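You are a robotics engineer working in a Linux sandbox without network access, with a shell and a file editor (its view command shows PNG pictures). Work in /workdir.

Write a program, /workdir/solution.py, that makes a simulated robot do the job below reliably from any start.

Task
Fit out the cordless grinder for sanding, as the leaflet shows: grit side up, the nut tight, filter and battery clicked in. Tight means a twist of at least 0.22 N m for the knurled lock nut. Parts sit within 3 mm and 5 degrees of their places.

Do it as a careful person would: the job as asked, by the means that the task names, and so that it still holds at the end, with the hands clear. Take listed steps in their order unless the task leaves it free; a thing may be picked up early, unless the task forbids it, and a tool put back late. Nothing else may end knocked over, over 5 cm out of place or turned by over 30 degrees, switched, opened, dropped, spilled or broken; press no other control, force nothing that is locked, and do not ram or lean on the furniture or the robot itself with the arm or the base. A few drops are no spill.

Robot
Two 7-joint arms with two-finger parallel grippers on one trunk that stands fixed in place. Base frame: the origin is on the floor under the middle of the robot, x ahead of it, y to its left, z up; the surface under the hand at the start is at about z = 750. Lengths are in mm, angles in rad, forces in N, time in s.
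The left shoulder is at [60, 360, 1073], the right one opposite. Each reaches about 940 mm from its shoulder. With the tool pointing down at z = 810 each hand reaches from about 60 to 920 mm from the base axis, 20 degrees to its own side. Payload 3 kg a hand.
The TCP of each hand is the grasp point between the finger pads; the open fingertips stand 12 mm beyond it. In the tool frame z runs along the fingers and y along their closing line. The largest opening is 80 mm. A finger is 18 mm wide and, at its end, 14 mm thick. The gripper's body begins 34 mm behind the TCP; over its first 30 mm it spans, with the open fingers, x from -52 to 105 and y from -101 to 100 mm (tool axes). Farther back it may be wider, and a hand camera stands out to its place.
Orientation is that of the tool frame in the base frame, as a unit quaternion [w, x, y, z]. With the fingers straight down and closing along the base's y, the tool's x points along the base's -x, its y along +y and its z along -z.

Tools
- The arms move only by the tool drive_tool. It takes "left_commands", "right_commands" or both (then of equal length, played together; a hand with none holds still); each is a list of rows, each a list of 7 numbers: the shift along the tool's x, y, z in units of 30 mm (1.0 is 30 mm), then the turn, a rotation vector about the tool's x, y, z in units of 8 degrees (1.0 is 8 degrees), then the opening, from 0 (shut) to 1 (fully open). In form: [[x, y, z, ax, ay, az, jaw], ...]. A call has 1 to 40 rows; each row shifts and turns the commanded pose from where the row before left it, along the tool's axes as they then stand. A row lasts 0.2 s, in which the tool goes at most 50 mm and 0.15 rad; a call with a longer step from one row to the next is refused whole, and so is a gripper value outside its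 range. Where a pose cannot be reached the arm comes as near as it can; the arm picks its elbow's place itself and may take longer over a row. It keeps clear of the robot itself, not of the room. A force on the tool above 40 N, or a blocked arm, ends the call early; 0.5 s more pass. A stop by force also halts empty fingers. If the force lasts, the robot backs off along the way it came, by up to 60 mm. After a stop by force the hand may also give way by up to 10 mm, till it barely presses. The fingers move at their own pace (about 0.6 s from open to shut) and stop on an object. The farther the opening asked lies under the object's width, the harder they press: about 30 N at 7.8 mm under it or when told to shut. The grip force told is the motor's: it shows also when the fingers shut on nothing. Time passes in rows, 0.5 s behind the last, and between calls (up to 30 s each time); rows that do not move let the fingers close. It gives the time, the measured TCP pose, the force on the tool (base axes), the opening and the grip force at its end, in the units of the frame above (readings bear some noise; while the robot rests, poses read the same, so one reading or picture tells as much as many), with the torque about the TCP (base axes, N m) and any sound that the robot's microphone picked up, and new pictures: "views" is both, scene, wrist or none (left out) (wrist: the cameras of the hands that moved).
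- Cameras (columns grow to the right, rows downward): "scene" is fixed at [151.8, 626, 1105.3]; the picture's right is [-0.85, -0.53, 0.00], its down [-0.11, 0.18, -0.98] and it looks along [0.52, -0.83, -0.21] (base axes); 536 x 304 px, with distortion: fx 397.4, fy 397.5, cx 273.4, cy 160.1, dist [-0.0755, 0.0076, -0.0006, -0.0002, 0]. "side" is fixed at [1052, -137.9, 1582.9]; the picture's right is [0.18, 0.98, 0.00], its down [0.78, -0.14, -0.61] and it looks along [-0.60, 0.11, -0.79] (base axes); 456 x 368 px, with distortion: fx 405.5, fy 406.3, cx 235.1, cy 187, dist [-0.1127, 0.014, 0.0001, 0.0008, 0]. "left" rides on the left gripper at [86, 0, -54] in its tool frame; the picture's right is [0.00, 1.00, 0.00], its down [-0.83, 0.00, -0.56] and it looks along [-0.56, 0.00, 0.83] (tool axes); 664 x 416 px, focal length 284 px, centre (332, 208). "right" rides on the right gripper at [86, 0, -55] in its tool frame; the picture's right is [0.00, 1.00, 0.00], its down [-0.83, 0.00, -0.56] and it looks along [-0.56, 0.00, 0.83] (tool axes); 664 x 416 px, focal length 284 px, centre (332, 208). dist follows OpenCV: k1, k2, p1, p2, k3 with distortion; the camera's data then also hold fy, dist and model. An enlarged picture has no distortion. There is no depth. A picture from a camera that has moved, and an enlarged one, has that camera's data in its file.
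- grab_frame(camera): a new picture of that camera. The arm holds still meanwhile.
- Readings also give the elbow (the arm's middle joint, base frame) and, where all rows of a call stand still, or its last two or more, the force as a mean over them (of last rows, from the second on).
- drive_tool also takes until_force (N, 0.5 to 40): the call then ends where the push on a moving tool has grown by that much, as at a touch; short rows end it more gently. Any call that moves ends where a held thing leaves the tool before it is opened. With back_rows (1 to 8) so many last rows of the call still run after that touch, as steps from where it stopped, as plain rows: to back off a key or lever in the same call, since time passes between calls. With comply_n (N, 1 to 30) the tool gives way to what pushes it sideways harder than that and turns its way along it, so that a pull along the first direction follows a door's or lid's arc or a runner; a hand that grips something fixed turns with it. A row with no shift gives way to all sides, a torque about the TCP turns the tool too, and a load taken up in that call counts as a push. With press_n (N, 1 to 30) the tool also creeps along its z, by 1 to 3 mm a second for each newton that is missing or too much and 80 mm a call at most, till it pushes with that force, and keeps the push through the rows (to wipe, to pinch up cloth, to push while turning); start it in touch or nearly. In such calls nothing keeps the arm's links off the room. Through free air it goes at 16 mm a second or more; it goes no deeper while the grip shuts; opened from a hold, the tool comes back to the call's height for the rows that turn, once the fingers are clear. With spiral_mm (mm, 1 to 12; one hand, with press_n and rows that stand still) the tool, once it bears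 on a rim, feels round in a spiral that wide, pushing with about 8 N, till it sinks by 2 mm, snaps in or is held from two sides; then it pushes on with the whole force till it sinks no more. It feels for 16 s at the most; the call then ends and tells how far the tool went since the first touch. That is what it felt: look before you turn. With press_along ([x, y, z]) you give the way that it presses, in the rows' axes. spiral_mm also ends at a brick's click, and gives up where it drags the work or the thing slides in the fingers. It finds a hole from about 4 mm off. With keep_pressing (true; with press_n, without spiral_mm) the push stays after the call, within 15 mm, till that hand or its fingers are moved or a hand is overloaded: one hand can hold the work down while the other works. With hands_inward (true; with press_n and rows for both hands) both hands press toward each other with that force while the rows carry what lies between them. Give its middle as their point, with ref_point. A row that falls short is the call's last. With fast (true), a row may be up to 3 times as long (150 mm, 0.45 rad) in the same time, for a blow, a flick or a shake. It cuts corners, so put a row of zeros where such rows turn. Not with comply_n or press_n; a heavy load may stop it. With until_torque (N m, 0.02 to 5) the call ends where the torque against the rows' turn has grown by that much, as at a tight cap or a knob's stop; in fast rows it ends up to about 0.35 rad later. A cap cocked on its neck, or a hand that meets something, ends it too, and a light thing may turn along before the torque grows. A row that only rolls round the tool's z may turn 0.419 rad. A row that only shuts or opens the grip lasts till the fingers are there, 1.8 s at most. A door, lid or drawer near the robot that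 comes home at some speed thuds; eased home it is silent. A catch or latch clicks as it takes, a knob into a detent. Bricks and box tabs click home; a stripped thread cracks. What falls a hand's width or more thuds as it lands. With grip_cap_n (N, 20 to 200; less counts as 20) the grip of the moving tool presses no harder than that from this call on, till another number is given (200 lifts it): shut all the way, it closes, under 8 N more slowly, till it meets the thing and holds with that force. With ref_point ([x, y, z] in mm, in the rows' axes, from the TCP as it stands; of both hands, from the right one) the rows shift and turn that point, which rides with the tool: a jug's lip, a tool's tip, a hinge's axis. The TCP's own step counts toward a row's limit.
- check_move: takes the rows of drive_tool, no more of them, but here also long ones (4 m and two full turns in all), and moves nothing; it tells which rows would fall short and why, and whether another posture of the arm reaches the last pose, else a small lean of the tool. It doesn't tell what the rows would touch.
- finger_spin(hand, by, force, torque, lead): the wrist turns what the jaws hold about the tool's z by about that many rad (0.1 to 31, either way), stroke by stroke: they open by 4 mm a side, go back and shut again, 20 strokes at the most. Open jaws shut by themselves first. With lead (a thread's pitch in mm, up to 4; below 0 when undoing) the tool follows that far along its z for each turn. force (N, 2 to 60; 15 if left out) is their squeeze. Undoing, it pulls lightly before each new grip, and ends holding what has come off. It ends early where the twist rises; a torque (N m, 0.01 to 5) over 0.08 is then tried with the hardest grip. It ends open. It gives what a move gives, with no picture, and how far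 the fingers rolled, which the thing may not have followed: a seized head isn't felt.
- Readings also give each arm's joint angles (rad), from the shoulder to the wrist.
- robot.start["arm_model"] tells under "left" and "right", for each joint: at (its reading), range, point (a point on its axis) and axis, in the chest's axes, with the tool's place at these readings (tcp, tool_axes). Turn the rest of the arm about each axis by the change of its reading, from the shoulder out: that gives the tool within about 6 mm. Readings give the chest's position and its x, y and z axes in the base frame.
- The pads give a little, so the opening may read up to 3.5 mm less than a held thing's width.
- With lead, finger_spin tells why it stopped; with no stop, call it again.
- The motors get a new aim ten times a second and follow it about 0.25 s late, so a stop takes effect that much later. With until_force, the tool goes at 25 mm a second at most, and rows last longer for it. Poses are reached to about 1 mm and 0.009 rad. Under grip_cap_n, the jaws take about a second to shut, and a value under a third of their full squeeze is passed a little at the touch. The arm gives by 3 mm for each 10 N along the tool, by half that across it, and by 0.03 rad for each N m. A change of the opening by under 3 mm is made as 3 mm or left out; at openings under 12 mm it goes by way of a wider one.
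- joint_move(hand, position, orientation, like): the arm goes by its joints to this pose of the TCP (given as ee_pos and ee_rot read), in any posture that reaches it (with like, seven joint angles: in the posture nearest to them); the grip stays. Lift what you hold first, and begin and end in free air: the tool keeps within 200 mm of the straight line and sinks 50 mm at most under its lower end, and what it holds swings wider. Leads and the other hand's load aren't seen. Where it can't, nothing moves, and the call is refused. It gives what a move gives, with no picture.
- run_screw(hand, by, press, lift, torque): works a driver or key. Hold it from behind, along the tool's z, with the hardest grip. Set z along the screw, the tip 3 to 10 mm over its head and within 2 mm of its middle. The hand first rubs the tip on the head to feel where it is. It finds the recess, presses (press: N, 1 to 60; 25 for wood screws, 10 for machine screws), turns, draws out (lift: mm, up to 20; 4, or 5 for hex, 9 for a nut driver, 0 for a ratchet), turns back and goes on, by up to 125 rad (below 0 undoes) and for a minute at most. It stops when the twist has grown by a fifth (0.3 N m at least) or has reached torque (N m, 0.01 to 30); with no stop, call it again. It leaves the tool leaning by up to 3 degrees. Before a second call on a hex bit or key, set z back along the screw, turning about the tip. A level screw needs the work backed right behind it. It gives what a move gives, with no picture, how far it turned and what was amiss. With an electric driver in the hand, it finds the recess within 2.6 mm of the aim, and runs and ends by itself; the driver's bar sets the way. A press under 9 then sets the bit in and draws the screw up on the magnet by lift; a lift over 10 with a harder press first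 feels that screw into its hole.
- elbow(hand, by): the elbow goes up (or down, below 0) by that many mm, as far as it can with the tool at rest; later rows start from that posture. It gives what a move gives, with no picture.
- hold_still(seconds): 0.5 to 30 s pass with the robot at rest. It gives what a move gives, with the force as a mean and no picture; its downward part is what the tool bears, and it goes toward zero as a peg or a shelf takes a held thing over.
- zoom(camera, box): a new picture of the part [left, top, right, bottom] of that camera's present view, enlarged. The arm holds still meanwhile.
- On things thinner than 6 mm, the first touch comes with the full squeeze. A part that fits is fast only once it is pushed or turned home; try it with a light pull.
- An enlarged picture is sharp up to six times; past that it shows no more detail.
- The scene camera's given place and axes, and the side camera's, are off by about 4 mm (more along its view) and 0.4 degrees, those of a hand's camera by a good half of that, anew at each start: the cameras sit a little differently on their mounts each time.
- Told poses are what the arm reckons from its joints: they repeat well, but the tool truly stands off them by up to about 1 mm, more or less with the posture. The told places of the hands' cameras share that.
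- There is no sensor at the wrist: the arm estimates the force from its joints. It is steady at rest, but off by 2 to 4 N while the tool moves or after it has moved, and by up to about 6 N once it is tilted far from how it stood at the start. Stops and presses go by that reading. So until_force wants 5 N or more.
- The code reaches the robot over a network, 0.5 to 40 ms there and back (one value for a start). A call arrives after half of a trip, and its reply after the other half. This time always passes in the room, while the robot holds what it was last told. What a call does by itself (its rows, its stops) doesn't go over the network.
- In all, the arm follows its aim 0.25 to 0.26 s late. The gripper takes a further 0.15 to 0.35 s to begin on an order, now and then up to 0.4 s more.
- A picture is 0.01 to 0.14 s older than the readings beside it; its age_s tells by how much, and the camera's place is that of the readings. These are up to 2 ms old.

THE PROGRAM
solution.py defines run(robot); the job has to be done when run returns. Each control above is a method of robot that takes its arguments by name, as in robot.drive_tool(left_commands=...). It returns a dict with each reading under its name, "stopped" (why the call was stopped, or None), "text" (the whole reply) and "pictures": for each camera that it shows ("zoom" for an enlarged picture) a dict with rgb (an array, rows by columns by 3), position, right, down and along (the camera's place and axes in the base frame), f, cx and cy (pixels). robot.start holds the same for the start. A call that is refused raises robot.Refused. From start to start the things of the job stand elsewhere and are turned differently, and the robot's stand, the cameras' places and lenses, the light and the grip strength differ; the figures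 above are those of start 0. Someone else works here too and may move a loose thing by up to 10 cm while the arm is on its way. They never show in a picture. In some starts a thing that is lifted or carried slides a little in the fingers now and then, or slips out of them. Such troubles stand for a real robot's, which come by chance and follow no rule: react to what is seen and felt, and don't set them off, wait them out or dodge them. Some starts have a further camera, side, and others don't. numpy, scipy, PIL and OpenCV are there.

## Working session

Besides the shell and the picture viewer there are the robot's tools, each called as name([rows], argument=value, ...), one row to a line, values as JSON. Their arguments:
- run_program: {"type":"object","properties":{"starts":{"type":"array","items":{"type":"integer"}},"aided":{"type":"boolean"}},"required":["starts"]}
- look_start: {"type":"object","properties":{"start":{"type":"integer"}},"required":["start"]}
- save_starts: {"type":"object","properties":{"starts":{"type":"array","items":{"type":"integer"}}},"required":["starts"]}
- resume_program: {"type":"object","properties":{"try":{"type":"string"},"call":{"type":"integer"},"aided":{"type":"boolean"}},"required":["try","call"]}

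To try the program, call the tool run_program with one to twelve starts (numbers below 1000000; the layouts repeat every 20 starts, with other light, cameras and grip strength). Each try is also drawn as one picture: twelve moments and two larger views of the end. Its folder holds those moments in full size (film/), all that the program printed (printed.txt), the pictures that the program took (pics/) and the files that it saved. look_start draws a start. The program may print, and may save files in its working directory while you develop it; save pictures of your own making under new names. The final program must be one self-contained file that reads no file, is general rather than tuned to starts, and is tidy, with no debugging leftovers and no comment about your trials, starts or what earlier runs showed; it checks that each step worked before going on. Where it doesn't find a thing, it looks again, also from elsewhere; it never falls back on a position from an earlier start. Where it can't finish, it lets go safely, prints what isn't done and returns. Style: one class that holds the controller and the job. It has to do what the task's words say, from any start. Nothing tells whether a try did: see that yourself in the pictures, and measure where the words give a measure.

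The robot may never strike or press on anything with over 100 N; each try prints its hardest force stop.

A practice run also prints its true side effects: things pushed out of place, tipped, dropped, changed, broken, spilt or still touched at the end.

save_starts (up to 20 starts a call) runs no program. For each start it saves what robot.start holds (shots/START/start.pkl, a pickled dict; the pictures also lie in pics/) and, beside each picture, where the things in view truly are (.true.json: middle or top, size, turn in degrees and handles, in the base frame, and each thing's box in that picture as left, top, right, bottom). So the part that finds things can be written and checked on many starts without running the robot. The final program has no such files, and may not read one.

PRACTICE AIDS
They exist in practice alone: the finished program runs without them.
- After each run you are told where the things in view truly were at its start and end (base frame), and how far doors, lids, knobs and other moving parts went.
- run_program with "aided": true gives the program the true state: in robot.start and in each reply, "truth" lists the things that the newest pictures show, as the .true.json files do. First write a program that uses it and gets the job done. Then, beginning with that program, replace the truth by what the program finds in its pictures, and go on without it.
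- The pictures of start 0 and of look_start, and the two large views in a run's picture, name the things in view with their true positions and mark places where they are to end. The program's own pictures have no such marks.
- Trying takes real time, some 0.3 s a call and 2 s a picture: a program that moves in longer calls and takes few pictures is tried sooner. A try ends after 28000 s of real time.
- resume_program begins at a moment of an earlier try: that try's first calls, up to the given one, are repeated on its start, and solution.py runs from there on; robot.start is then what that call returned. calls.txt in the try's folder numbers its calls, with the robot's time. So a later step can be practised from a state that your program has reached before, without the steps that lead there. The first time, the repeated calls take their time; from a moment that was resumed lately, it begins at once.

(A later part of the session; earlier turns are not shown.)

```bash
cd /workdir && cat src/a_geom.py src/b_models.py
```

```text
"""Fit out a cordless grinder for sanding: guard, flange, pad, disc, nut, filter, battery.

Things are small solid models.  Their edges are fitted to the pictures of the hand
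cameras to find them, and their volumes are used to plan grips that touch nothing else.
Poses are 4 x 4 matrices; lengths are in mm and angles in degrees.
"""
import itertools
from types import SimpleNamespace as Record

import cv2
import numpy as np
from scipy.spatial.transform import Rotation

# ---------------------------------------------------------------- poses

X, Y, Z = np.eye(3)


def unit(v):
    return v / np.maximum(np.linalg.norm(v, axis=-1, keepdims=True), 1e-9)


def frame(origin=(0, 0, 0), axes=np.eye(3)):
    pose = np.eye(4)
    pose[:3, :3], pose[:3, 3] = axes, origin
    return pose


def turn(axis, degrees):
    return frame(axes=Rotation.from_rotvec(np.radians(degrees) * np.asarray(axis)).as_matrix())


def inverse(pose):
    return frame(-pose[:3, 3] @ pose[:3, :3], pose[:3, :3].T)


def apply(pose, points):
    return np.asarray(points, float) @ pose[:3, :3].T + pose[:3, 3]


def about(point, motion):
    """The motion with its turn taken about the point."""
    return frame(point) @ motion @ frame(-np.asarray(point, float))


def rotvec(pose):
    return Rotation.from_matrix(pose[:3, :3]).as_rotvec(degrees=True)


def angle(a, b):
    return float(np.degrees(np.arccos(np.clip(unit(a) @ unit(b), -1, 1))))


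def swing(a, b):
    """The shortest turn that takes direction a to direction b."""
    return turn(unit(np.cross(a, b) + 1e-8 * np.cross(a, (1, 2, 3))), angle(a, b))


def gap(a, b):
    """Distance and angle between two poses."""
    return np.linalg.norm(a[:3, 3] - b[:3, 3]), np.linalg.norm(rotvec(inverse(a) @ b))


def blend(a, b, share):
    return frame(share * (b[:3, 3] - a[:3, 3])) @ a @ turn(rotvec(inverse(a) @ b), share)


def subdivide(poses, step, turn_step):
    """The poses after the first, with more in between where a step would be too long."""
    path = []
    for a, b in zip(poses, poses[1:]):
        way, sweep = gap(a, b)
        count = max(1, int(np.ceil(max(way / step, sweep / turn_step))))
        path += [blend(a, b, (i + 1) / count) for i in range(count)]
    return path


# ---------------------------------------------------------------- solids

def box(x, y, z, bevel=0.0, drawn=True):
    """A box; a single number stands for a span to both sides.  Only drawn solids have edges."""
    spans = np.array([(-s, s) if np.isscalar(s) else s for s in (x, y, z)], float)
    half = (spans[:, 1] - spans[:, 0]) / 2
    return Record(centre=spans.mean(1), half=half, radii=None, bevel=bevel, drawn=drawn)


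def ring(radii, z, at=(0, 0), arc=180, bevel=0.0, drawn=True):
    """An upright cylinder or tube that spans arc degrees to both sides of +y."""
    inner, outer = (-radii, radii) if np.isscalar(radii) else radii
    return Record(centre=np.array([*at, np.mean(z)]), radii=(inner, outer), arc=np.radians(arc),
                  half=np.array([outer, outer, (z[1] - z[0]) / 2]), bevel=bevel, drawn=drawn)


def mirrored(solid, axis=0):
    twin = Record(**vars(solid))
    twin.centre = solid.centre * np.where(np.arange(3) == axis, -1, 1)
    return [solid, twin]


def distance(solid, points):
    """Signed distance of points from a solid."""
    x, y, z = (points[..., i] - solid.centre[i] for i in range(3))
    if solid.radii is None:
        a, b = np.abs(x) - solid.half[0], np.abs(y) - solid.half[1]
    else:
        radius = np.hypot(x, y)
        a, b = np.maximum(solid.radii[0] - radius, radius - solid.radii[1]), -99.0
        if solid.arc < 3.1:
            b = radius * np.sin(np.clip(np.abs(np.arctan2(x, y)) - solid.arc, -1.57, 1.57))
    a, b, c = a + solid.bevel, b + solid.bevel, np.abs(z) - solid.half[2] + solid.bevel
    outside = np.sqrt(np.maximum(a, 0) ** 2 + np.maximum(b, 0) ** 2 + np.maximum(c, 0) ** 2)
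    return outside + np.minimum(np.maximum(np.maximum(a, b), c), 0) - solid.bevel


def hidden(solids, eye, points):
    """Which points the solids hide from the eye."""
    length = np.linalg.norm(eye - points, axis=1)
    rays = (eye - points) / length[:, None] + 1e-9
    result = np.zeros(len(points), bool)
    for solid in solids:
        offset = points - solid.centre
        nearest = offset - np.minimum((offset * rays).sum(1), 0)[:, None] * rays
        pick = np.flatnonzero(~result & ((nearest ** 2).sum(1) < solid.half @ solid.half))
        if not len(pick):
            continue
        o, d = offset[pick], rays[pick]
        axes = (0, 1, 2) if solid.radii is None else (2,)
        cuts = [(side * solid.half[i] - o[:, i]) / d[:, i] for i in axes for side in (-1, 1)]
        for radius in solid.radii or ():
            a, b = (d[:, :2] ** 2).sum(1), (o[:, :2] * d[:, :2]).sum(1)
            root = np.sqrt(np.maximum(b * b - a * ((o[:, :2] ** 2).sum(1) - radius ** 2), 0))
            cuts += [(-b - root) / a, (-b + root) / a]
        cuts = np.sort(np.clip(cuts, 0, length[pick]), axis=0)
        between = points[pick] + (cuts[1:] + cuts[:-1])[..., None] / 2 * d
        result[pick] = (distance(solid, between) < -0.25).any(0)
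    return result


def spread(low, high, spacing):
    """Evenly spaced values inside a span."""
    count = max(1, int(round((high - low) / spacing)))
    return low + (np.arange(count) + 0.5) * (high - low) / count


def edge_samples(solid, spacing):
    """Rows of: a point on an edge, the normals of the two faces there, the edge's radius."""
    rows, half = [], solid.half
    if solid.radii is None:
        for i, s, t in itertools.product(range(3), (-1, 1), (-1, 1)):
            along, one, two = np.roll(np.eye(3), -i, axis=0) * [[1], [s], [t]]
            reach = half[i] - solid.bevel
            if reach > 1:
                rows += [(a * along + half * (one + two), one, two)
                         for a in spread(-reach, reach, max(spacing, reach / 25))]
    else:
        for radius, side in zip(solid.radii, (-1, 1)):
            for a in spread(-solid.arc, solid.arc, min(spacing / radius, 0.4)) if radius > 0 else ():
                out = np.array([np.sin(a), np.cos(a), 0])
                rows += [(radius * out + s * half[2] * Z, side * out, s * Z) for s in (-1, 1)]
        for end in (-1, 1) if solid.arc < 3.1 else ():
            out = np.array([end * np.sin(solid.arc), np.cos(solid.arc), 0])
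            face = end * np.cross(out, Z)
            for radius, s in zip(solid.radii, (-1, 1)):
                rows += [(radius * out + z * Z, face, s * out) for z in spread(-half[2], half[2], spacing)]
                rows += [(r * out + s * half[2] * Z, face, s * Z) for r in spread(*solid.radii, spacing)]
    return np.array([[*(solid.centre + p), *one, *two, solid.bevel] for p, one, two in rows])


def surface_samples(solid, spacing):
    """Points all over a solid's surface."""
    def steps(low, high, size):
        return np.linspace(low, high, int(np.ceil((high - low) / size)) + 1)
    if solid.radii is None:
        grid = np.stack(np.meshgrid(*[steps(-h, h, spacing) for h in solid.half]), -1).reshape(-1, 3)
        grid = grid[(np.abs(grid) > solid.half - 1e-6).any(1)]
        core = np.clip(grid, solid.bevel - solid.half, solid.half - solid.bevel)
        return solid.centre + core + solid.bevel * unit(grid - core)
    points = solid.centre + np.array([
        (r * np.sin(a), r * np.cos(a), z) for r in steps(max(solid.radii[0], 1), solid.radii[1], spacing)
        for a in steps(-solid.arc, solid.arc, spacing / r) for z in steps(-solid.half[2], solid.half[2], spacing)])
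    return points[distance(solid, points) > -0.01]


def shape(solids, spacing=2.5, rough=0.5, by_rim=False, **traits):
    """A thing made of solids, whose true edges lie within rough of the model's."""
    drawn = [solid for solid in solids if solid.drawn]
    skin = np.vstack([surface_samples(s, max(6.0, s.half.max() / 10)) for s in solids])
    barrels = [[*(s.centre + z * Z), side * s.radii[1]] for s in drawn if s.radii and s.arc > 3.1 for side in (-1, 1)
               for z in spread(s.bevel - s.half[2], s.half[2] - s.bevel, min(spacing, 2))]
    return Record(solids=solids, skin=skin, middle=(skin.min(0) + skin.max(0)) / 2, rough=rough, by_rim=by_rim,
                  edges=np.vstack([edge_samples(s, spacing) for s in drawn]),
                  barrels=np.reshape(barrels, (-1, 4)), **traits)


def outline(edges, eye):
    """For the edges that face the eye: point, outward normal across the view, whether on the rim."""
    point, one, two, bevel = edges[:, :3], edges[:, 3:6], edges[:, 6:9], edges[:, 9:]
    sight = unit(eye - point)
    first, second = (one * sight).sum(1) > 0, (two * sight).sum(1) > 0
    across, rim = np.cross(np.cross(one, two), sight), first ^ second
    keep = (rim | (first & (bevel[:, 0] < 3))) & (np.linalg.norm(across, axis=1) > 0.3)
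    across = unit(across) * np.where((across * (one + two)).sum(1) < 0, -1, 1)[:, None]
    point = point + bevel * (np.where(rim[:, None], across, unit(one + two)) - one - two)
    return point[keep], across[keep], rim[keep]


def barrel_outline(barrels, eye):
    """The same for the sides of upright cylinders, from rows of a point on the axis and a signed radius."""
    sight, radius = (eye - barrels[:, :3]) * (1, 1, 0), np.abs(barrels[:, 3:])
    toward = np.minimum(radius / (np.linalg.norm(sight, axis=1, keepdims=True) + 1e-9), 1)
    across = toward * unit(sight) + np.sign(barrels[:, 3:]) * np.sqrt(1 - toward ** 2) * np.cross(Z, unit(sight))
    point = barrels[:, :3] + radius * across
    keep = (toward[:, 0] < 1) & (np.abs(unit(eye - point)[:, 2]) < 0.9)
    return point[keep], across[keep], keep[keep]


# ---------------------------------------------------------------- the things of the job

def tint(hue, saturation, value=(0.08, 9)):
    """A test for pixels of a colour, on white-balanced HSV."""
    def test(hsv):
        h, s, v = np.moveaxis(hsv, -1, 0)
        return (((h - hue[0]) % 360 <= hue[1] - hue[0]) & (s >= saturation[0]) & (s <= saturation[1])
                & (v >= value[0]) & (v <= value[1]))
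    return test


def grey(value):
    green, plain = tint((75, 175), (0.065, 1), (0.2, 9)), tint((0, 360), (0, 0.33), value)
    return lambda hsv: plain(hsv) & ~green(hsv)


# The kit's frame: on the board's top under the spindle, y along the grinder to its battery, z up.
BENCH_Z = 750
BOARD = box((-130, 360), (-205, 395), (-18, 0), 0.5)
DISC_POST, PAD_POST = np.array([110, 45, 36]), np.array([110, 180, 28])
SPINDLE_TOP, POST_RADIUS, RIM_RADIUS = 119, 12.9, 49.9
RIM_DEPTH = 13  # how far the fingers reach over the rim of the pad and of the disc
SPINDLE = shape([ring(4.1, (112, SPINDLE_TOP)), ring(4.8, (80, 116), bevel=0.5)], spacing=0.8, rough=0.3)
KIT = shape([
    BOARD, *SPINDLE.solids, ring(20, (70, 84), bevel=2.5), ring(29, (66, 71.7), bevel=1),
    box(3.5, (-25, -19), (70, 82), 0.7),                                             # key
    ring(31, (12, 66), bevel=5, drawn=False), box(27, (0, 56), (14, 69), 9, drawn=False),
    box(27.9, (38, 200), (14, 70), 9), box(7.1, (81, 119), (69, 70.3)),              # body, label
    box((-33, -27), (80, 108), (34, 52), drawn=False),                               # switch
    box(17.7, (123, 127), (68, 72.7), 1.5), box(17.7, (173, 177), (68, 72.7), 1.5),  # filter's ribs
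    box(29, (189.8, 200.2), (11, 72), 2), box(28.9, (198, 250), (10, 16), 1),        # battery's seat
    *mirrored(box((15.6, 26), (199, 207), (16, 68), 0.8)),
    *mirrored(box((29.6, 44), (-4, 29.6), (0, 44), 0.5)),                            # cradle
    *mirrored(box((29.6, 44), (175, 199), (0, 44), 0.5)),
    box(20, (-46, -32.8), (0, 52), 0.5), box(24, (250.8, 262), (0, 15), 0.5),
    ring(POST_RADIUS, (0, 36), DISC_POST[:2]), ring(4, (36, 43), DISC_POST[:2], drawn=False),
    ring(POST_RADIUS, (0, 28), PAD_POST[:2]), ring(4, (28, 36), PAD_POST[:2], drawn=False),
    box((83, 127), (340, 360), (0, 7.5), 0.5),                                       # guard's rest
], spacing=4)
PURPLE = tint((262, 345), (0.11, 1), (0.15, 9))
PURPLE_MIDDLE = np.array([0, 110, 60])
LEAFLET = shape([box((0, 120), 210, (0, 328))], spacing=50)
LEAFLET_POSE = frame((163, 95, 2)) @ turn(Y, 35)

# Edges of a finger as its hand's camera sees them; y counts from the face of the pad.
FINGER_EDGES = np.array([
    [(8.75, 9.6, -4.5), (8.75, 9.6, 8.5)], [(8.75, 14.55, -4.5), (8.75, 14.55, 8.5)],
    [(8.2, 0.5, 10.45), (8.2, 13.5, 10.45)], [(-8.75, 0.5, -5.3), (-8.75, 7.5, -5.3)],
    [(8, 8.45, -5.3), (-8, 8.45, -5.3)], [(8.75, 16.3, -6), (8.75, 25, -19)],
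    [(-8.75, 0, -4.8), (-8.75, 0, 1)]])


def finger_solids(opening, margin=0.0):
    """The two fingers in the tool frame."""
    side = opening / 2
    return [*mirrored(box(8.8 + margin, (side - margin, side + 14.6 + margin), (-5.5 - margin, 12 + margin)), 1),
            *mirrored(box(10 + margin, (side + 8, side + 21 + margin), (-15, -5)), 1),
            *mirrored(box(10.5 + margin, (side + 12, side + 26.5 + margin), (-36, -14)), 1)]


# The rest of the hand: body, wrist, counterweight, camera and its bracket.
HAND = Record(solids=[
    box(21, 101, (-95, -34), 5), box(28, 99, (-160, -85), 8), ring(34, (-112, -80)), ring(46, (-190, -108)),
    box((-52, -21), 17, (-83, -46)), box((68, 105), 15, (-84, -46), 8), box((21, 70), 7, (-98, -64))])
HAND_SKIN = np.vstack([surface_samples(solid, 6 if solid.centre[2] > -70 else 14) for solid in HAND.solids])
FINGER_SKIN = np.vstack([surface_samples(solid, 5) for solid in finger_solids(0.01)])
CAMERA = frame((86, 0, -54.5), np.column_stack([Y, (-0.827, 0, -0.562), (-0.562, 0, 0.827)]))
DOWN, LEVEL = turn(Y, 180), frame(axes=np.column_stack([Y, Z, X]))
TIP, HEEL = 12.3, -5.3  # where a finger's pad ends and begins along the tool's z


def finger_skin(opening):
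    return FINGER_SKIN + np.sign(FINGER_SKIN) * Y * opening / 2


def grips(point, yaws, tilts, width, cost=0.0, fitting_tilt=45):
    """Grips in a part's frame whose fingertips reach down to a point, tilted about the closing line.

    Those tilted by more than fitting_tilt only serve to set the part down for another grip.
    """
    found = []
    for yaw, tilt in itertools.product(yaws, tilts):
        share = np.clip(tilt / 45, -1, 1)
        rise = 8.8 * (1 - abs(share)) * abs(np.sin(np.radians(tilt)))
        pose = frame(point + rise * Z) @ turn(Z, yaw) @ DOWN @ turn(Y, tilt) @ frame((8.8 * share, 0, -TIP))
        found.append(Record(pose=pose, width=width, cost=cost + abs(tilt) / 10, fits=abs(tilt) <= fitting_tilt))
    return found


def rim_grip(part, lift, slope, play=0.0):
    """A grip on the -x rim of a flat round part, in the frame of its post's top.

    The lower finger has tipped the part by lift about the post's far edge, the fingers
    point down by slope, and the upper one stands off the part by play.
    """
    skew = np.radians(slope - lift)
    width = RIM_DEPTH * np.tan(skew) + (part.thickness + play) / np.cos(skew)
    rim = apply(about(POST_RADIUS * X, turn(Y, lift)), (-RIM_RADIUS, 0, part.underside))
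    return Record(pose=frame(rim) @ turn(Y, slope) @ LEVEL @ frame((0, width / 2, RIM_DEPTH - TIP)), width=width)


# rests: how a part lies on a flat top; leans: how it may tip over the board's edge;
# period: the turn about its z after which it looks the same (0 for round parts);
# seat: its place in the kit's frame; entry: how far above that it first meets the grinder.
FLAT = [np.eye(4)]
ANY_FACE = [turn(X, a) for a in (0, 90, 180, 270)] + [turn(Y, 90), turn(Y, -90)]
ALL_ROUND, TILTS = range(0, 360, 15), range(-45, 46, 15)
ORANGE = tint((15, 36), (0.42, 1), (0.15, 9))
GUARD = shape(
    [ring((20.5, 23.9), (0, 9.8), arc=166.7), ring((23.8, 54.1), (8, 9.5), arc=90),
     ring((54.1, 56), (8, 33.6), arc=90)],
    name="guard", colour=grey((0, 0.78)), rests=FLAT + [turn(X, -13)], leans=(12, 24), period=360,
    seat=frame((0, 0, 72)), entry=12,
    grips=[grip for yaw in range(-60, 61, 20) for grip in
           grips(apply(turn(Z, yaw), (0, 55, 14)), (yaw, yaw + 180), (-20, 0, 20), 4, abs(yaw) / 40)])
GUARD_PIVOT = np.array([0, 24, 72])  # the rear edge of the seated guard's ring, about which it may tip
GUARD_BACK = np.array([0, 56, 33.6])  # the top of its wall's middle
PROP = frame((0, 8.8, 4)) @ turn(Z, -90) @ DOWN
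RING_GRIP = frame((0, -1, 86)) @ turn(X, 6) @ frame(axes=np.column_stack([Z, X, Y])) @ frame(-TIP * Z)
FLANGE = shape(
    [ring((5.2, 15), (-4.5, 4.5), bevel=0.8)], 1.5,
    name="flange", colour=tint((39, 66), (0.15, 1)), rests=FLAT, leans=(40, 52, 64, 76), period=0,
    seat=frame((0, 0, 88.5)), entry=35, grips=grips(-3.3 * Z, ALL_ROUND, TILTS, 30, fitting_tilt=0))
PAD = shape(
    [ring((5.2, RIM_RADIUS), (10, 14), bevel=0.8), ring((5.2, 20), (0, 10.5), drawn=False)],
    name="backing pad", colour=grey((0, 0.95)), rests=FLAT, leans=(12, 24), period=0,
    seat=frame((0, 0, 93)), entry=26, by_rim=True, underside=10, thickness=4)
DISC = shape(
    [ring((5.6, RIM_RADIUS), (0, 1.5))],
    name="fibre disc", colour=tint((-10, 24), (0.15, 0.8)), rests=FLAT, leans=(12, 24), period=0,
    seat=frame((0, 0, 107)), entry=12, by_rim=True, underside=0, thickness=1.5)
NUT = shape(
    [ring((5.3, 17.4), (-6, 6), bevel=0.3)], 1.5, rough=1.1,
    name="lock nut", colour=grey((0.1, 9)), rests=FLAT, leans=(30, 42, 54, 66), period=0,
    seat=frame((0, 0, 114.5)), entry=10.5, grips=grips(-4.3 * Z, ALL_ROUND, TILTS, 36, fitting_tilt=0))
FILTER = shape(
    [box(32, 22, (34.5, 36.5), 0.5), *mirrored(box((29.7, 32), 22, (0, 36), 0.5)), box(4, 15, (35, 49), 1.2)],
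    name="filter", colour=ORANGE, rests=ANY_FACE, leans=(20,), period=180,
    seat=frame((0, 150, 38.2)), entry=32, grips=grips(37.7 * Z, (-90, 90), TILTS, 8, fitting_tilt=30))
BATTERY = shape(
    [box(28, 21, 38, 1.5), box(15, (-27, -18), (-38, 14), 1.5), box(13, (20, 21.2), (17, 31))],
    name="battery", colour=grey((0, 0.78)), rests=ANY_FACE, leans=(11, 22), period=360,
    button=np.array([(x, 21.6, z) for x in (-9, 0, 9) for z in (21, 24, 27)]),
    seat=frame((0, 229, 54)), entry=56,
    grips=(grips(10 * Z, (-90, 90), range(-75, 76, 15), 56, fitting_tilt=0)
           + grips(15.5 * Z, (0, 180), range(-75, 76, 15), 43, 2, fitting_tilt=-1)))
PARTS = [GUARD, FLANGE, PAD, DISC, NUT, FILTER, BATTERY]
```

```bash
cd /workdir && cat src/c_vision.py src/d_plan.py
```

```text
# ---------------------------------------------------------------- pictures

def make_view(picture, tool, opening, offset=np.eye(4), mount=np.eye(4), white=200.0):
    """A picture with its camera; offset and mount are how far the arm and the camera stand off their told poses."""
    told = frame(picture["position"], np.column_stack([picture[k] for k in ("right", "down", "along")]))
    camera = offset @ told @ mount
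    rgb = np.asarray(picture["rgb"], np.float32)
    tone = cv2.GaussianBlur(np.sqrt(rgb + 10), (0, 0), 0.8)
    hsv = cv2.cvtColor(cv2.GaussianBlur(rgb / np.float32(white), (0, 0), 1.2), cv2.COLOR_RGB2HSV)
    return Record(rgb=rgb, tone=tone, hsv=hsv, camera=camera, eye=camera[:3, 3], f=picture["f"],
                  centre=np.array([picture["cx"], picture["cy"]]) - 0.5, size=np.array(rgb.shape[1::-1]),
                  grain=max(0.05, np.percentile(np.linalg.norm(np.diff(tone, axis=1), axis=2), 40)),
                  tool=tool, opening=opening)


def project(view, points):
    """Pixels of points, and the mm that one pixel spans there."""
    local = (points - view.eye) @ view.camera[:3, :3]
    scale = np.maximum(local[..., 2], 1.0) / view.f
    return local[..., :2] / scale[..., None] + view.centre, scale


def in_sight(view, points, things):
    """Which points lie in the picture with no finger and none of the (shape, pose) things before them."""
    pixels, _ = project(view, points)
    seen = ((pixels > 4) & (pixels < view.size - 5)).all(1)
    for solids, pose in [(finger_solids(view.opening, 1.0), view.tool)] + [(s.solids, p) for s, p in things]:
        back = inverse(pose)
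        seen[seen] = ~hidden(solids, apply(back, view.eye), apply(back, points[seen]))
    return seen


def sample(image, pixels):
    grid = pixels.astype(np.float32).reshape(len(pixels), -1, 2)
    values = cv2.remap(image, grid, None, cv2.INTER_LINEAR, borderMode=cv2.BORDER_REPLICATE)
    return values.reshape(pixels.shape[:-1] + image.shape[2:])


def picture_normals(view, across):
    """Normals in the picture of the edges whose planes of sight have these normals."""
    return unit((across @ view.camera[:3, :3])[..., :2])


def match_edges(view, points, across, reach):
    """For each model edge point, the plane of sight of the picture's edge within reach, and its strength."""
    pixels, scale = project(view, points)
    normal = picture_normals(view, across)
    span = np.maximum(reach / scale, 2.0)
    step = 0.5 if span.max() < 12 else 1.0
    steps = step * np.arange(-int(span.max() / step) - 3, int(span.max() / step) + 4)
    line = pixels[:, None] + steps[:, None] * normal[:, None]
    along = (normal[:, ::-1] * (1, -1))[:, None]
    profile = np.mean([sample(view.tone, line + k * along) for k in (-2.4, -1.2, 0, 1.2, 2.4)], 0)
    slope = np.linalg.norm(np.gradient(profile, step, axis=1), axis=2) / view.grain
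    before, here, after = slope[:, :-2], slope[:, 1:-1], slope[:, 2:]
    off = steps[1:-1] / span[:, None]
    merit = (here >= before) * (here > after) * (np.abs(off) < 1) * here / (here + 6) * np.exp(-off ** 2)
    pick = np.arange(len(points)), merit.argmax(1)
    bend = np.minimum(before[pick] - 2 * here[pick] + after[pick], -1e-6)
    shift = steps[1:-1][pick[1]] + step * np.clip(0.5 * (before[pick] - after[pick]) / bend, -0.5, 0.5)
    place = ((pixels - view.centre) * normal).sum(1) + shift
    planes = unit(np.column_stack([normal, -place / view.f])) @ view.camera[:3, :3].T
    return planes, np.clip((here[pick] - slope.min(1) - 0.8) / 2.5, 0, 1) * (merit[pick] > 0), scale


def visible_edges(thing, pose, view, others):
    eye = apply(inverse(pose), view.eye)
    points, across, rim = map(np.concatenate, zip(outline(thing.edges, eye), barrel_outline(thing.barrels, eye)))
    points, across = apply(pose, points), across @ pose[:3, :3].T
    seen = in_sight(view, points, [(thing, pose)] + others)
    return points[seen], across[seen], rim[seen]


def fit(thing, pose, views, others, slack, reaches=(4, 2.5, 1.5, 1, 0.7), edges=visible_edges, axes=np.eye(3)):
    """Refine a pose so that the thing's edges lie on those in the views.

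    slack is how far the pose is expected to be off: along the three axes and about them.
    Gives the pose, the share of the visible edges that were met, and how many were visible.
    """
    both = np.kron(np.eye(2), axes)
    firmness = both / np.r_[slack[:3], np.radians(slack[3:])] ** 2 @ both.T
    moved = np.zeros(6)
    for reach in reaches:
        found = []
        for view in views:
            points, across, rim = edges(thing, pose, view, others)
            if len(points):
                planes, strength, scale = match_edges(view, points, across, reach)
                found.append((apply(inverse(pose), points), planes, planes @ view.eye,
                              strength, scale, np.where(rim, 1.0, 0.4)))
        if not found:
            return Record(pose=pose, support=0.0, count=0)
        points, planes, levels, strength, scale, worth = map(np.concatenate, zip(*found))
        for _ in range(4):
            middle, placed = apply(pose, thing.middle), apply(pose, points)
            miss = (placed * planes).sum(1) - levels
            weight = strength * worth / (0.2 + 2 * scale ** 2)
            weight /= (1 + (miss / np.maximum(reach / 2.5, scale)) ** 2) ** 2
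            slope = np.hstack([planes, np.cross(placed - middle, planes)])
            step = -np.linalg.solve(slope.T * weight @ slope + firmness, slope.T * weight @ miss + firmness @ moved)
            pose = frame(step[:3]) @ about(middle, turn(step[3:], np.degrees(1))) @ pose
            moved += step
    met = np.sqrt(strength) * np.exp(-(miss / (thing.rough + scale)) ** 2)
    return Record(pose=pose, support=float(met @ worth / worth.sum()), count=len(met))


def edge_distances(view):
    """For each of eight edge directions, how many pixels each pixel lies from such an edge."""
    if not hasattr(view, "distances"):
        dx, dy = (cv2.Sobel(view.tone, -1, *order) / (8 * view.grain) for order in ((1, 0), (0, 1)))
        xx, xy, yy = (cv2.GaussianBlur((a * b).sum(2), (0, 0), 0.6) for a, b in ((dx, dx), (dx, dy), (dy, dy)))
        direction = np.arctan2(2 * xy, xx - yy) / 2
        strength = 20 * np.sqrt(np.hypot(xx - yy, 2 * xy))
        strength = np.maximum(strength - cv2.medianBlur(np.uint8(np.minimum(strength, 255)), 11), 0)
        edges = cv2.Canny((strength * np.cos(direction)).astype(np.int16),
                          (strength * np.sin(direction)).astype(np.int16), 20, 50, L2gradient=True) > 0
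        view.distances = np.array([
            cv2.distanceTransform(np.uint8(~(edges & (np.cos(2 * direction - k * np.pi / 4) > 0.7))), cv2.DIST_L2, 3)
            for k in range(8)])
        view.distances[:, [0, -1]] = view.distances[:, :, [0, -1]] = 99
    return view.distances


def edge_scores(view, edges, shifts, tolerance, most=90):
    """How well the model's edges lie on the picture's for each shift of them, from 0 to 1."""
    points, across, rim = (column[::len(column) // most + 1] for column in edges)
    if not len(points):
        return np.zeros(len(shifts))
    normal = picture_normals(view, across)
    kind = np.round(np.arctan2(normal[:, 1], normal[:, 0]) * 8 / np.pi).astype(int) % 8
    pixels, scale = project(view, points + shifts[:, None])
    column, row = np.moveaxis(np.clip(pixels + 0.5, 0, view.size - 1).astype(int), -1, 0)
    miss = np.minimum(edge_distances(view)[kind, row, column], 99) * scale
    worth = np.where(rim, 1.0, 0.5)
    return np.exp(-(miss / (tolerance + 0.5 * scale)) ** 2) @ worth / worth.sum()


def grid(reach, step, height=0):
    """Shifts on a square grid, on several levels if a height is given."""
    side, levels = np.arange(-reach, reach + 0.01, step), np.arange(-height, height + 0.01, step)
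    return np.stack(np.meshgrid(side, side, levels), -1).reshape(-1, 3)


def finger_edges(_thing, pose, view, _others):
    ends = FINGER_EDGES + view.opening / 2 * Y
    ends = apply(pose, np.vstack([ends, ends * (1, -1, 1)]))
    points = np.vstack([np.linspace(a, b, 16) for a, b in ends])
    across = unit(np.cross(np.repeat(ends[:, 1] - ends[:, 0], 16, axis=0), view.eye - points))
    return points, across, np.ones(len(points), bool)


def find_mount(view):
    """How far a hand's camera stands off its told pose, from where it sees the open fingers."""
    shifts = grid(8, 0.8, 8) @ view.tool[:3, :3].T
    scores = edge_scores(view, finger_edges(None, view.tool, view, None), shifts, 0.6)
    found = fit(Record(middle=np.zeros(3), rough=0.5), frame(shifts[scores.argmax()]) @ view.tool, [view], None,
                (3, 3, 3, 0.2, 0.2, 0.2), (1.2, 0.8, 0.6), finger_edges)
    return inverse(view.camera) @ view.tool @ inverse(found.pose) @ view.camera, found.support


def white_of(view):
    """The colour that the pale bench has in this view."""
    pixels = view.rgb[::3, ::3].reshape(-1, 3)
    low, high = np.percentile(pixels.min(1), (88, 98))
    return np.median(pixels[(pixels.min(1) >= low) & (pixels.min(1) <= high)], axis=0)


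def colour_share(colour, points, views, others):
    """The share of the points in sight that show the colour, or None if none is in sight."""
    hits = []
    for view in views:
        column, row = project(view, points[in_sight(view, points, others)])[0].round().astype(int).T
        hits += list(colour(view.hsv[row, column]))
    return float(np.mean(hits)) if hits else None


def contrast(thing, pose, view, others):
    """How much the thing's colour differs from that around it."""
    points, across, rim = visible_edges(thing, pose, view, others)
    inside = apply(pose, thing.skin)
    inside, around = inside[in_sight(view, inside, others)], (points + 4 * across)[rim]
    if not (len(inside) and len(around)):
        return 0.0
    inside, around = (sample(view.tone, project(view, group)[0]) for group in (inside, around))
    return np.median(np.linalg.norm(around - np.median(inside, axis=0), axis=1))


def share_in_sight(thing, pose, view, others):
    return in_sight(view, apply(pose, thing.skin), others).mean()


def rate(thing, found, views, others):
    """Add to a fit its merit: edges met, in the right colours."""
    found.merit = found.support * min(1.0, found.count / 30)
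    edge_on = thing.by_rim and angle(views[0].eye - found.pose[:3, 3], found.pose[:3, 2]) > 80
    if hasattr(thing, "colour") and not edge_on:
        share = colour_share(thing.colour, apply(found.pose, thing.skin), views, others) or 0
        found.merit *= min(1.0, 0.3 + 1.4 * share)
        found.merit *= min(1.0, 0.5 + 0.8 * contrast(thing, found.pose, views[0], others))
    if hasattr(thing, "button"):
        facing = [v for v in views if angle(v.eye - found.pose[:3, 3], found.pose[:3, 1]) < 72]
        share = colour_share(ORANGE, apply(found.pose, thing.button), facing, others)
        found.merit *= 1.0 if share is None else 0.75 + 0.3 * share
    return found


def best_pose(thing, guesses, views, others, slack, tolerance, tries=6, axes=np.eye(3)):
    """Score (pose, shifts) guesses coarsely, refine the most promising ones and give the best."""
    stride = len(thing.edges) // 250 * 2 + 1
    sparse = Record(edges=thing.edges[::stride], barrels=thing.barrels[::stride], solids=thing.solids)
    ranked = []
    for pose, shifts in guesses:
        scores = sum(edge_scores(view, visible_edges(sparse, pose, view, []), shifts, tolerance) for view in views)
        for _ in range(3):
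            peak = shifts[scores.argmax()]
            ranked.append((scores.max(), frame(peak) @ pose))
            scores[np.abs(shifts - peak).max(1) < 1.5 * tolerance] = 0
    ranked.sort(key=lambda entry: -entry[0])
    reaches = np.geomspace(1.6 * tolerance, 0.7, 6)
    fits = [fit(thing, pose, views, others, slack, reaches, axes=axes) for _, pose in ranked[:tries]]
    return best(rate(thing, found, views, others) for found in fits)


def best(fits):
    return max(fits, key=lambda found: found.merit)


def polish(thing, found, views, others, slack, axes=np.eye(3)):
    """Try for a clearly better fit from poses that are turned a little either way."""
    for axis, degrees in 2 * list(itertools.product(axes.T[:3 if thing.period else 2], (-8, 8))):
        turned = about(apply(found.pose, thing.middle), turn(axis, degrees)) @ found.pose
        other = fit(thing, turned, views, others, slack, (5, 4, 3, 2, 1.5, 1, 0.7), axes=axes)
        if rate(thing, other, views, others).merit > found.merit + 0.03:
            found = other
    return found


def find_kit(views):
    """The kit's pose, searched about the largest purple patch."""
    patches = []
    for view in views:
        mask = cv2.morphologyEx(np.uint8(PURPLE(view.hsv)), cv2.MORPH_OPEN, np.ones((3, 3)))
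        _, _, stats, middles = cv2.connectedComponentsWithStats(cv2.dilate(mask, np.ones((7, 7))))
        for area, pixel in zip(stats[1:, 4], middles[1:]):
            ray = view.camera[:3, :3] @ np.r_[(pixel - view.centre) / view.f, 1]
            patches.append((area, view.eye + ray * (BENCH_Z + 18 + PURPLE_MIDDLE[2] - view.eye[2]) / ray[2]))
    if not patches:
        return Record(merit=0.0)
    place = max(patches, key=lambda patch: patch[0])[1]
    guesses = [(frame(place) @ turn(Z, yaw) @ frame(-PURPLE_MIDDLE), grid(48, 4, 4)) for yaw in range(0, 360, 4)]
    return best_pose(KIT, guesses, views, [], (10, 10, 10, 0.05, 0.05, 5), 4, tries=3)


def resting_guesses(thing, kit, spot, reach, step):
    """The ways in which a part can lie on the board or the bench near a spot of the kit's frame."""
    beyond = np.abs(spot[:2] - BOARD.centre[:2]) - BOARD.half[:2]
    outward = np.eye(3)[beyond.argmax()] * np.sign(spot - BOARD.centre)
    leans = (0,) + (thing.leans if abs(beyond.max()) < reach + np.ptp(thing.skin, axis=0).max() / 2 else ())
    yaws = range(0, 360, 15) if thing.period else (0,)
    skin = thing.skin[::len(thing.skin) // 300 * 2 + 1]
    for rest, yaw, lean in itertools.product(thing.rests, yaws, leans):
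        pose = frame(spot * (1, 1, 0)) @ turn(np.cross(Z, outward), lean) @ turn(Z, yaw) @ rest @ frame(-thing.middle)
        points, shifts = apply(pose, skin), grid(reach, step)
        bearing = points if lean else spot[None]
        on_board = (np.abs(bearing[:, :2] + shifts[:, None, :2] - BOARD.centre[:2]) < BOARD.half[:2]).all(2)
        shifts[:, 2] = (np.where(on_board, 0, -18) - points[:, 2]).max(1)
        yield kit @ pose, shifts @ kit[:3, :3].T


def likely_spots(thing, kit, view, others, most):
    """Spots of the kit's frame where the view shows the part's colour on nothing that is known."""
    cell, size = 4, np.ptp(thing.skin, axis=0)
    cells = np.stack(np.meshgrid(np.arange(-290, 230, cell), np.arange(-270, 550, cell), 0.0), -1)[:, :, 0]
    cells[..., 2] = size.min() / 2 - 18 * (distance(BOARD, cells) > 1)
    points = apply(kit, cells.reshape(-1, 3))
    shown = in_sight(view, points, others)
    column, row = project(view, points[shown])[0].round().astype(int).T
    near_edges = (edge_distances(view)[:, row, column] < 0.6 * size.max()).mean(0)
    plan = np.uint8(15 * sample(view.tone, project(view, apply(kit, cells))[0]))
    ground = cv2.medianBlur(plan, int(1.3 * size.max() / cell) * 2 + 1)
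    chance = np.minimum(np.linalg.norm(np.float32(plan) - ground, axis=2) / 20, 1).ravel() ** 2 * shown
    chance[shown] *= thing.colour(view.hsv[row, column]) * near_edges ** 2
    chance = cv2.GaussianBlur(chance.reshape(cells.shape[:2]), (0, 0), size.max() / 4.5 / cell)
    chance /= 1 + (np.maximum(distance(BOARD, cells * (1, 1, 0)), 0) / 160) ** 2
    spots = []
    while len(spots) < most and chance.max() > 0.05:
        spots.append(cells.reshape(-1, 3)[chance.argmax()])
        chance[np.abs(cells - spots[-1])[..., :2].max(-1) < 34] = 0
    return spots


def find_resting(thing, kit, spot, views, others, reach, tries=4):
    """The best pose of a part that lies within reach of a spot."""
    step = 2 if np.ptp(thing.skin) < 50 else 4
    guesses = resting_guesses(thing, kit, spot, reach, step)
    found = best_pose(thing, guesses, views, others, (5, 5, 1.5, 1, 1, 10), 0.75 * step, tries)
    if room(apply(found.pose, thing.skin), others) < -4 or share_in_sight(thing, found.pose, views[0], others) < 0.6:
        found.merit *= 0.5
    return found


# ---------------------------------------------------------------- room and reach

SIDES = {"left": 1, "right": -1}
OTHER = {"left": "right", "right": "left"}
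REST_JOINTS = [0.0, -0.6, 0.0, 2.4, 0.0, 1.3, 0.0]
# The bench, and the room that the hand leaves to other people's things beside the board.
BENCH = Record(solids=[box((-500, 450), (-300, 1200), (-60, -18)), box((-130, 300), (532, 1200), (-18, 86)),
                       box((-110, 300), (660, 1200), (-18, 270))])
# Where to look for loose parts, and where on the board one may be set down.
LOOKOUTS = [(20, 370, 0), (-20, -90, 0), (-60, 120, 0)]
SPARE_PLACES = [(-92, y, 0) for y in range(40, 350, 60)] + [
    (-30, 325, 0), (30, 325, 0), (90, 280, 0), (60, 260, 0), (-60, -160, 0), (0, -160, 0)]
SURE, LIKELY = 0.82, 0.6   # merits of a fit: enough to find a part, enough to confirm a known one
STAND_OFF = 45             # how far behind a grip the hand stops to look
SPARE = 14                 # how much wider than a part the fingers open about it
ATTEMPTS = 5
PITCH, TIGHT = 1.5, 0.3    # the spindle's thread, and the torque for the nut in N m
FREE_RUN = 2040            # how far the nut surely turns before it meets the disc
ROLL_RANGE = (-3.3, 1.7)   # where the wrist's last joint may stand, in rad
FEELERS = [(0, 0, 0)] + [apply(turn(Z, 137.5 * k), 0.55 * np.sqrt(k) * X) for k in range(1, 12)]


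def room(points, things, limit=25.0):
    """The least distance from the points to the (shape, pose) things, up to a limit."""
    for thing, pose in things:
        local = apply(inverse(pose), points)
        low, high = local.min(0), local.max(0)
        for solid in thing.solids:
            reach = solid.half + max(limit, 0)
            if (low < solid.centre + reach).all() and (high > solid.centre - reach).all():
                near = local[local[:, 2] < solid.centre[2] + reach[2]]
                limit = min(limit, distance(solid, near).min())
    return limit


def arm_posture(hand, tool):
    """Roughly where the wrist's joints and the elbow stand for a tool pose, and the wrist's angles."""
    shoulder = np.array([60, 360 * SIDES[hand], 1073])
    along, wrist = tool[:3, 2], apply(tool, (0, 0, -207))
    joint = wrist
    for _ in range(3):
        span, line = np.linalg.norm(joint - shoulder), unit(joint - shoulder)
        ahead = np.clip((span ** 2 + 327 ** 2 - 393 ** 2) / (2 * span), -326, 326)
        elbow = shoulder + ahead * line + np.sqrt(327 ** 2 - ahead ** 2) * unit(Z - line[2] * line)
        back = unit(np.cross(along, np.cross(elbow - wrist, along)))
        joint = wrist + 88 * back
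    roll = SIDES[hand] * np.degrees(np.arctan2(back @ tool[:3, 1], back @ tool[:3, 0]))
    return Record(span=np.linalg.norm(joint - shoulder), roll=(roll + 225) % 360 - 225,
                  bend=np.degrees(np.arctan2((elbow - joint) @ back, (joint - elbow) @ along)),
                  links=np.array([wrist, wrist - 35 * along, joint, joint + 65 * np.cross(along, back),
                                  0.7 * joint + 0.3 * elbow, 0.35 * joint + 0.65 * elbow, elbow]))


def strain(hand, tool):
    """How awkward a tool pose is for an arm; infinite where it is out of reach."""
    arm = arm_posture(hand, tool)
    if not (250 < arm.span < 712 and -195 < arm.roll < 105 and -15 < arm.bend < 165):
        return np.inf
    return (max(0, arm.span - 660) / 10 + max(0, 25 - arm.bend) / 5
            + max(0, abs(arm.roll + 45) - 120) / 10 + abs(arm.roll) / 200)


def even_roll(hand, poses):
    """A way through the poses on which the wrist rolls evenly from its first angle to its last."""
    way = [poses[0]] + subdivide(poses, 120, 30)
    rolls = np.array([arm_posture(hand, pose).roll for pose in way])
    excess = rolls - np.linspace(rolls[0], rolls[-1], len(way))
    return [pose @ turn(Z, SIDES[hand] * degrees) for pose, degrees in zip(way, excess)]


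def fingers_down(tool):
    return about(tool[:3, 3], swing(tool[:3, 2], -Z)) @ tool


def aim(target, way, lean, yaw):
    """The tool pose whose camera looks at a point from this far, leaning from straight down toward yaw."""
    upright = turn(Z, yaw) @ turn(Y, 34 - lean) @ DOWN
    return frame(target - apply(upright @ CAMERA, way * Z)) @ upright
```

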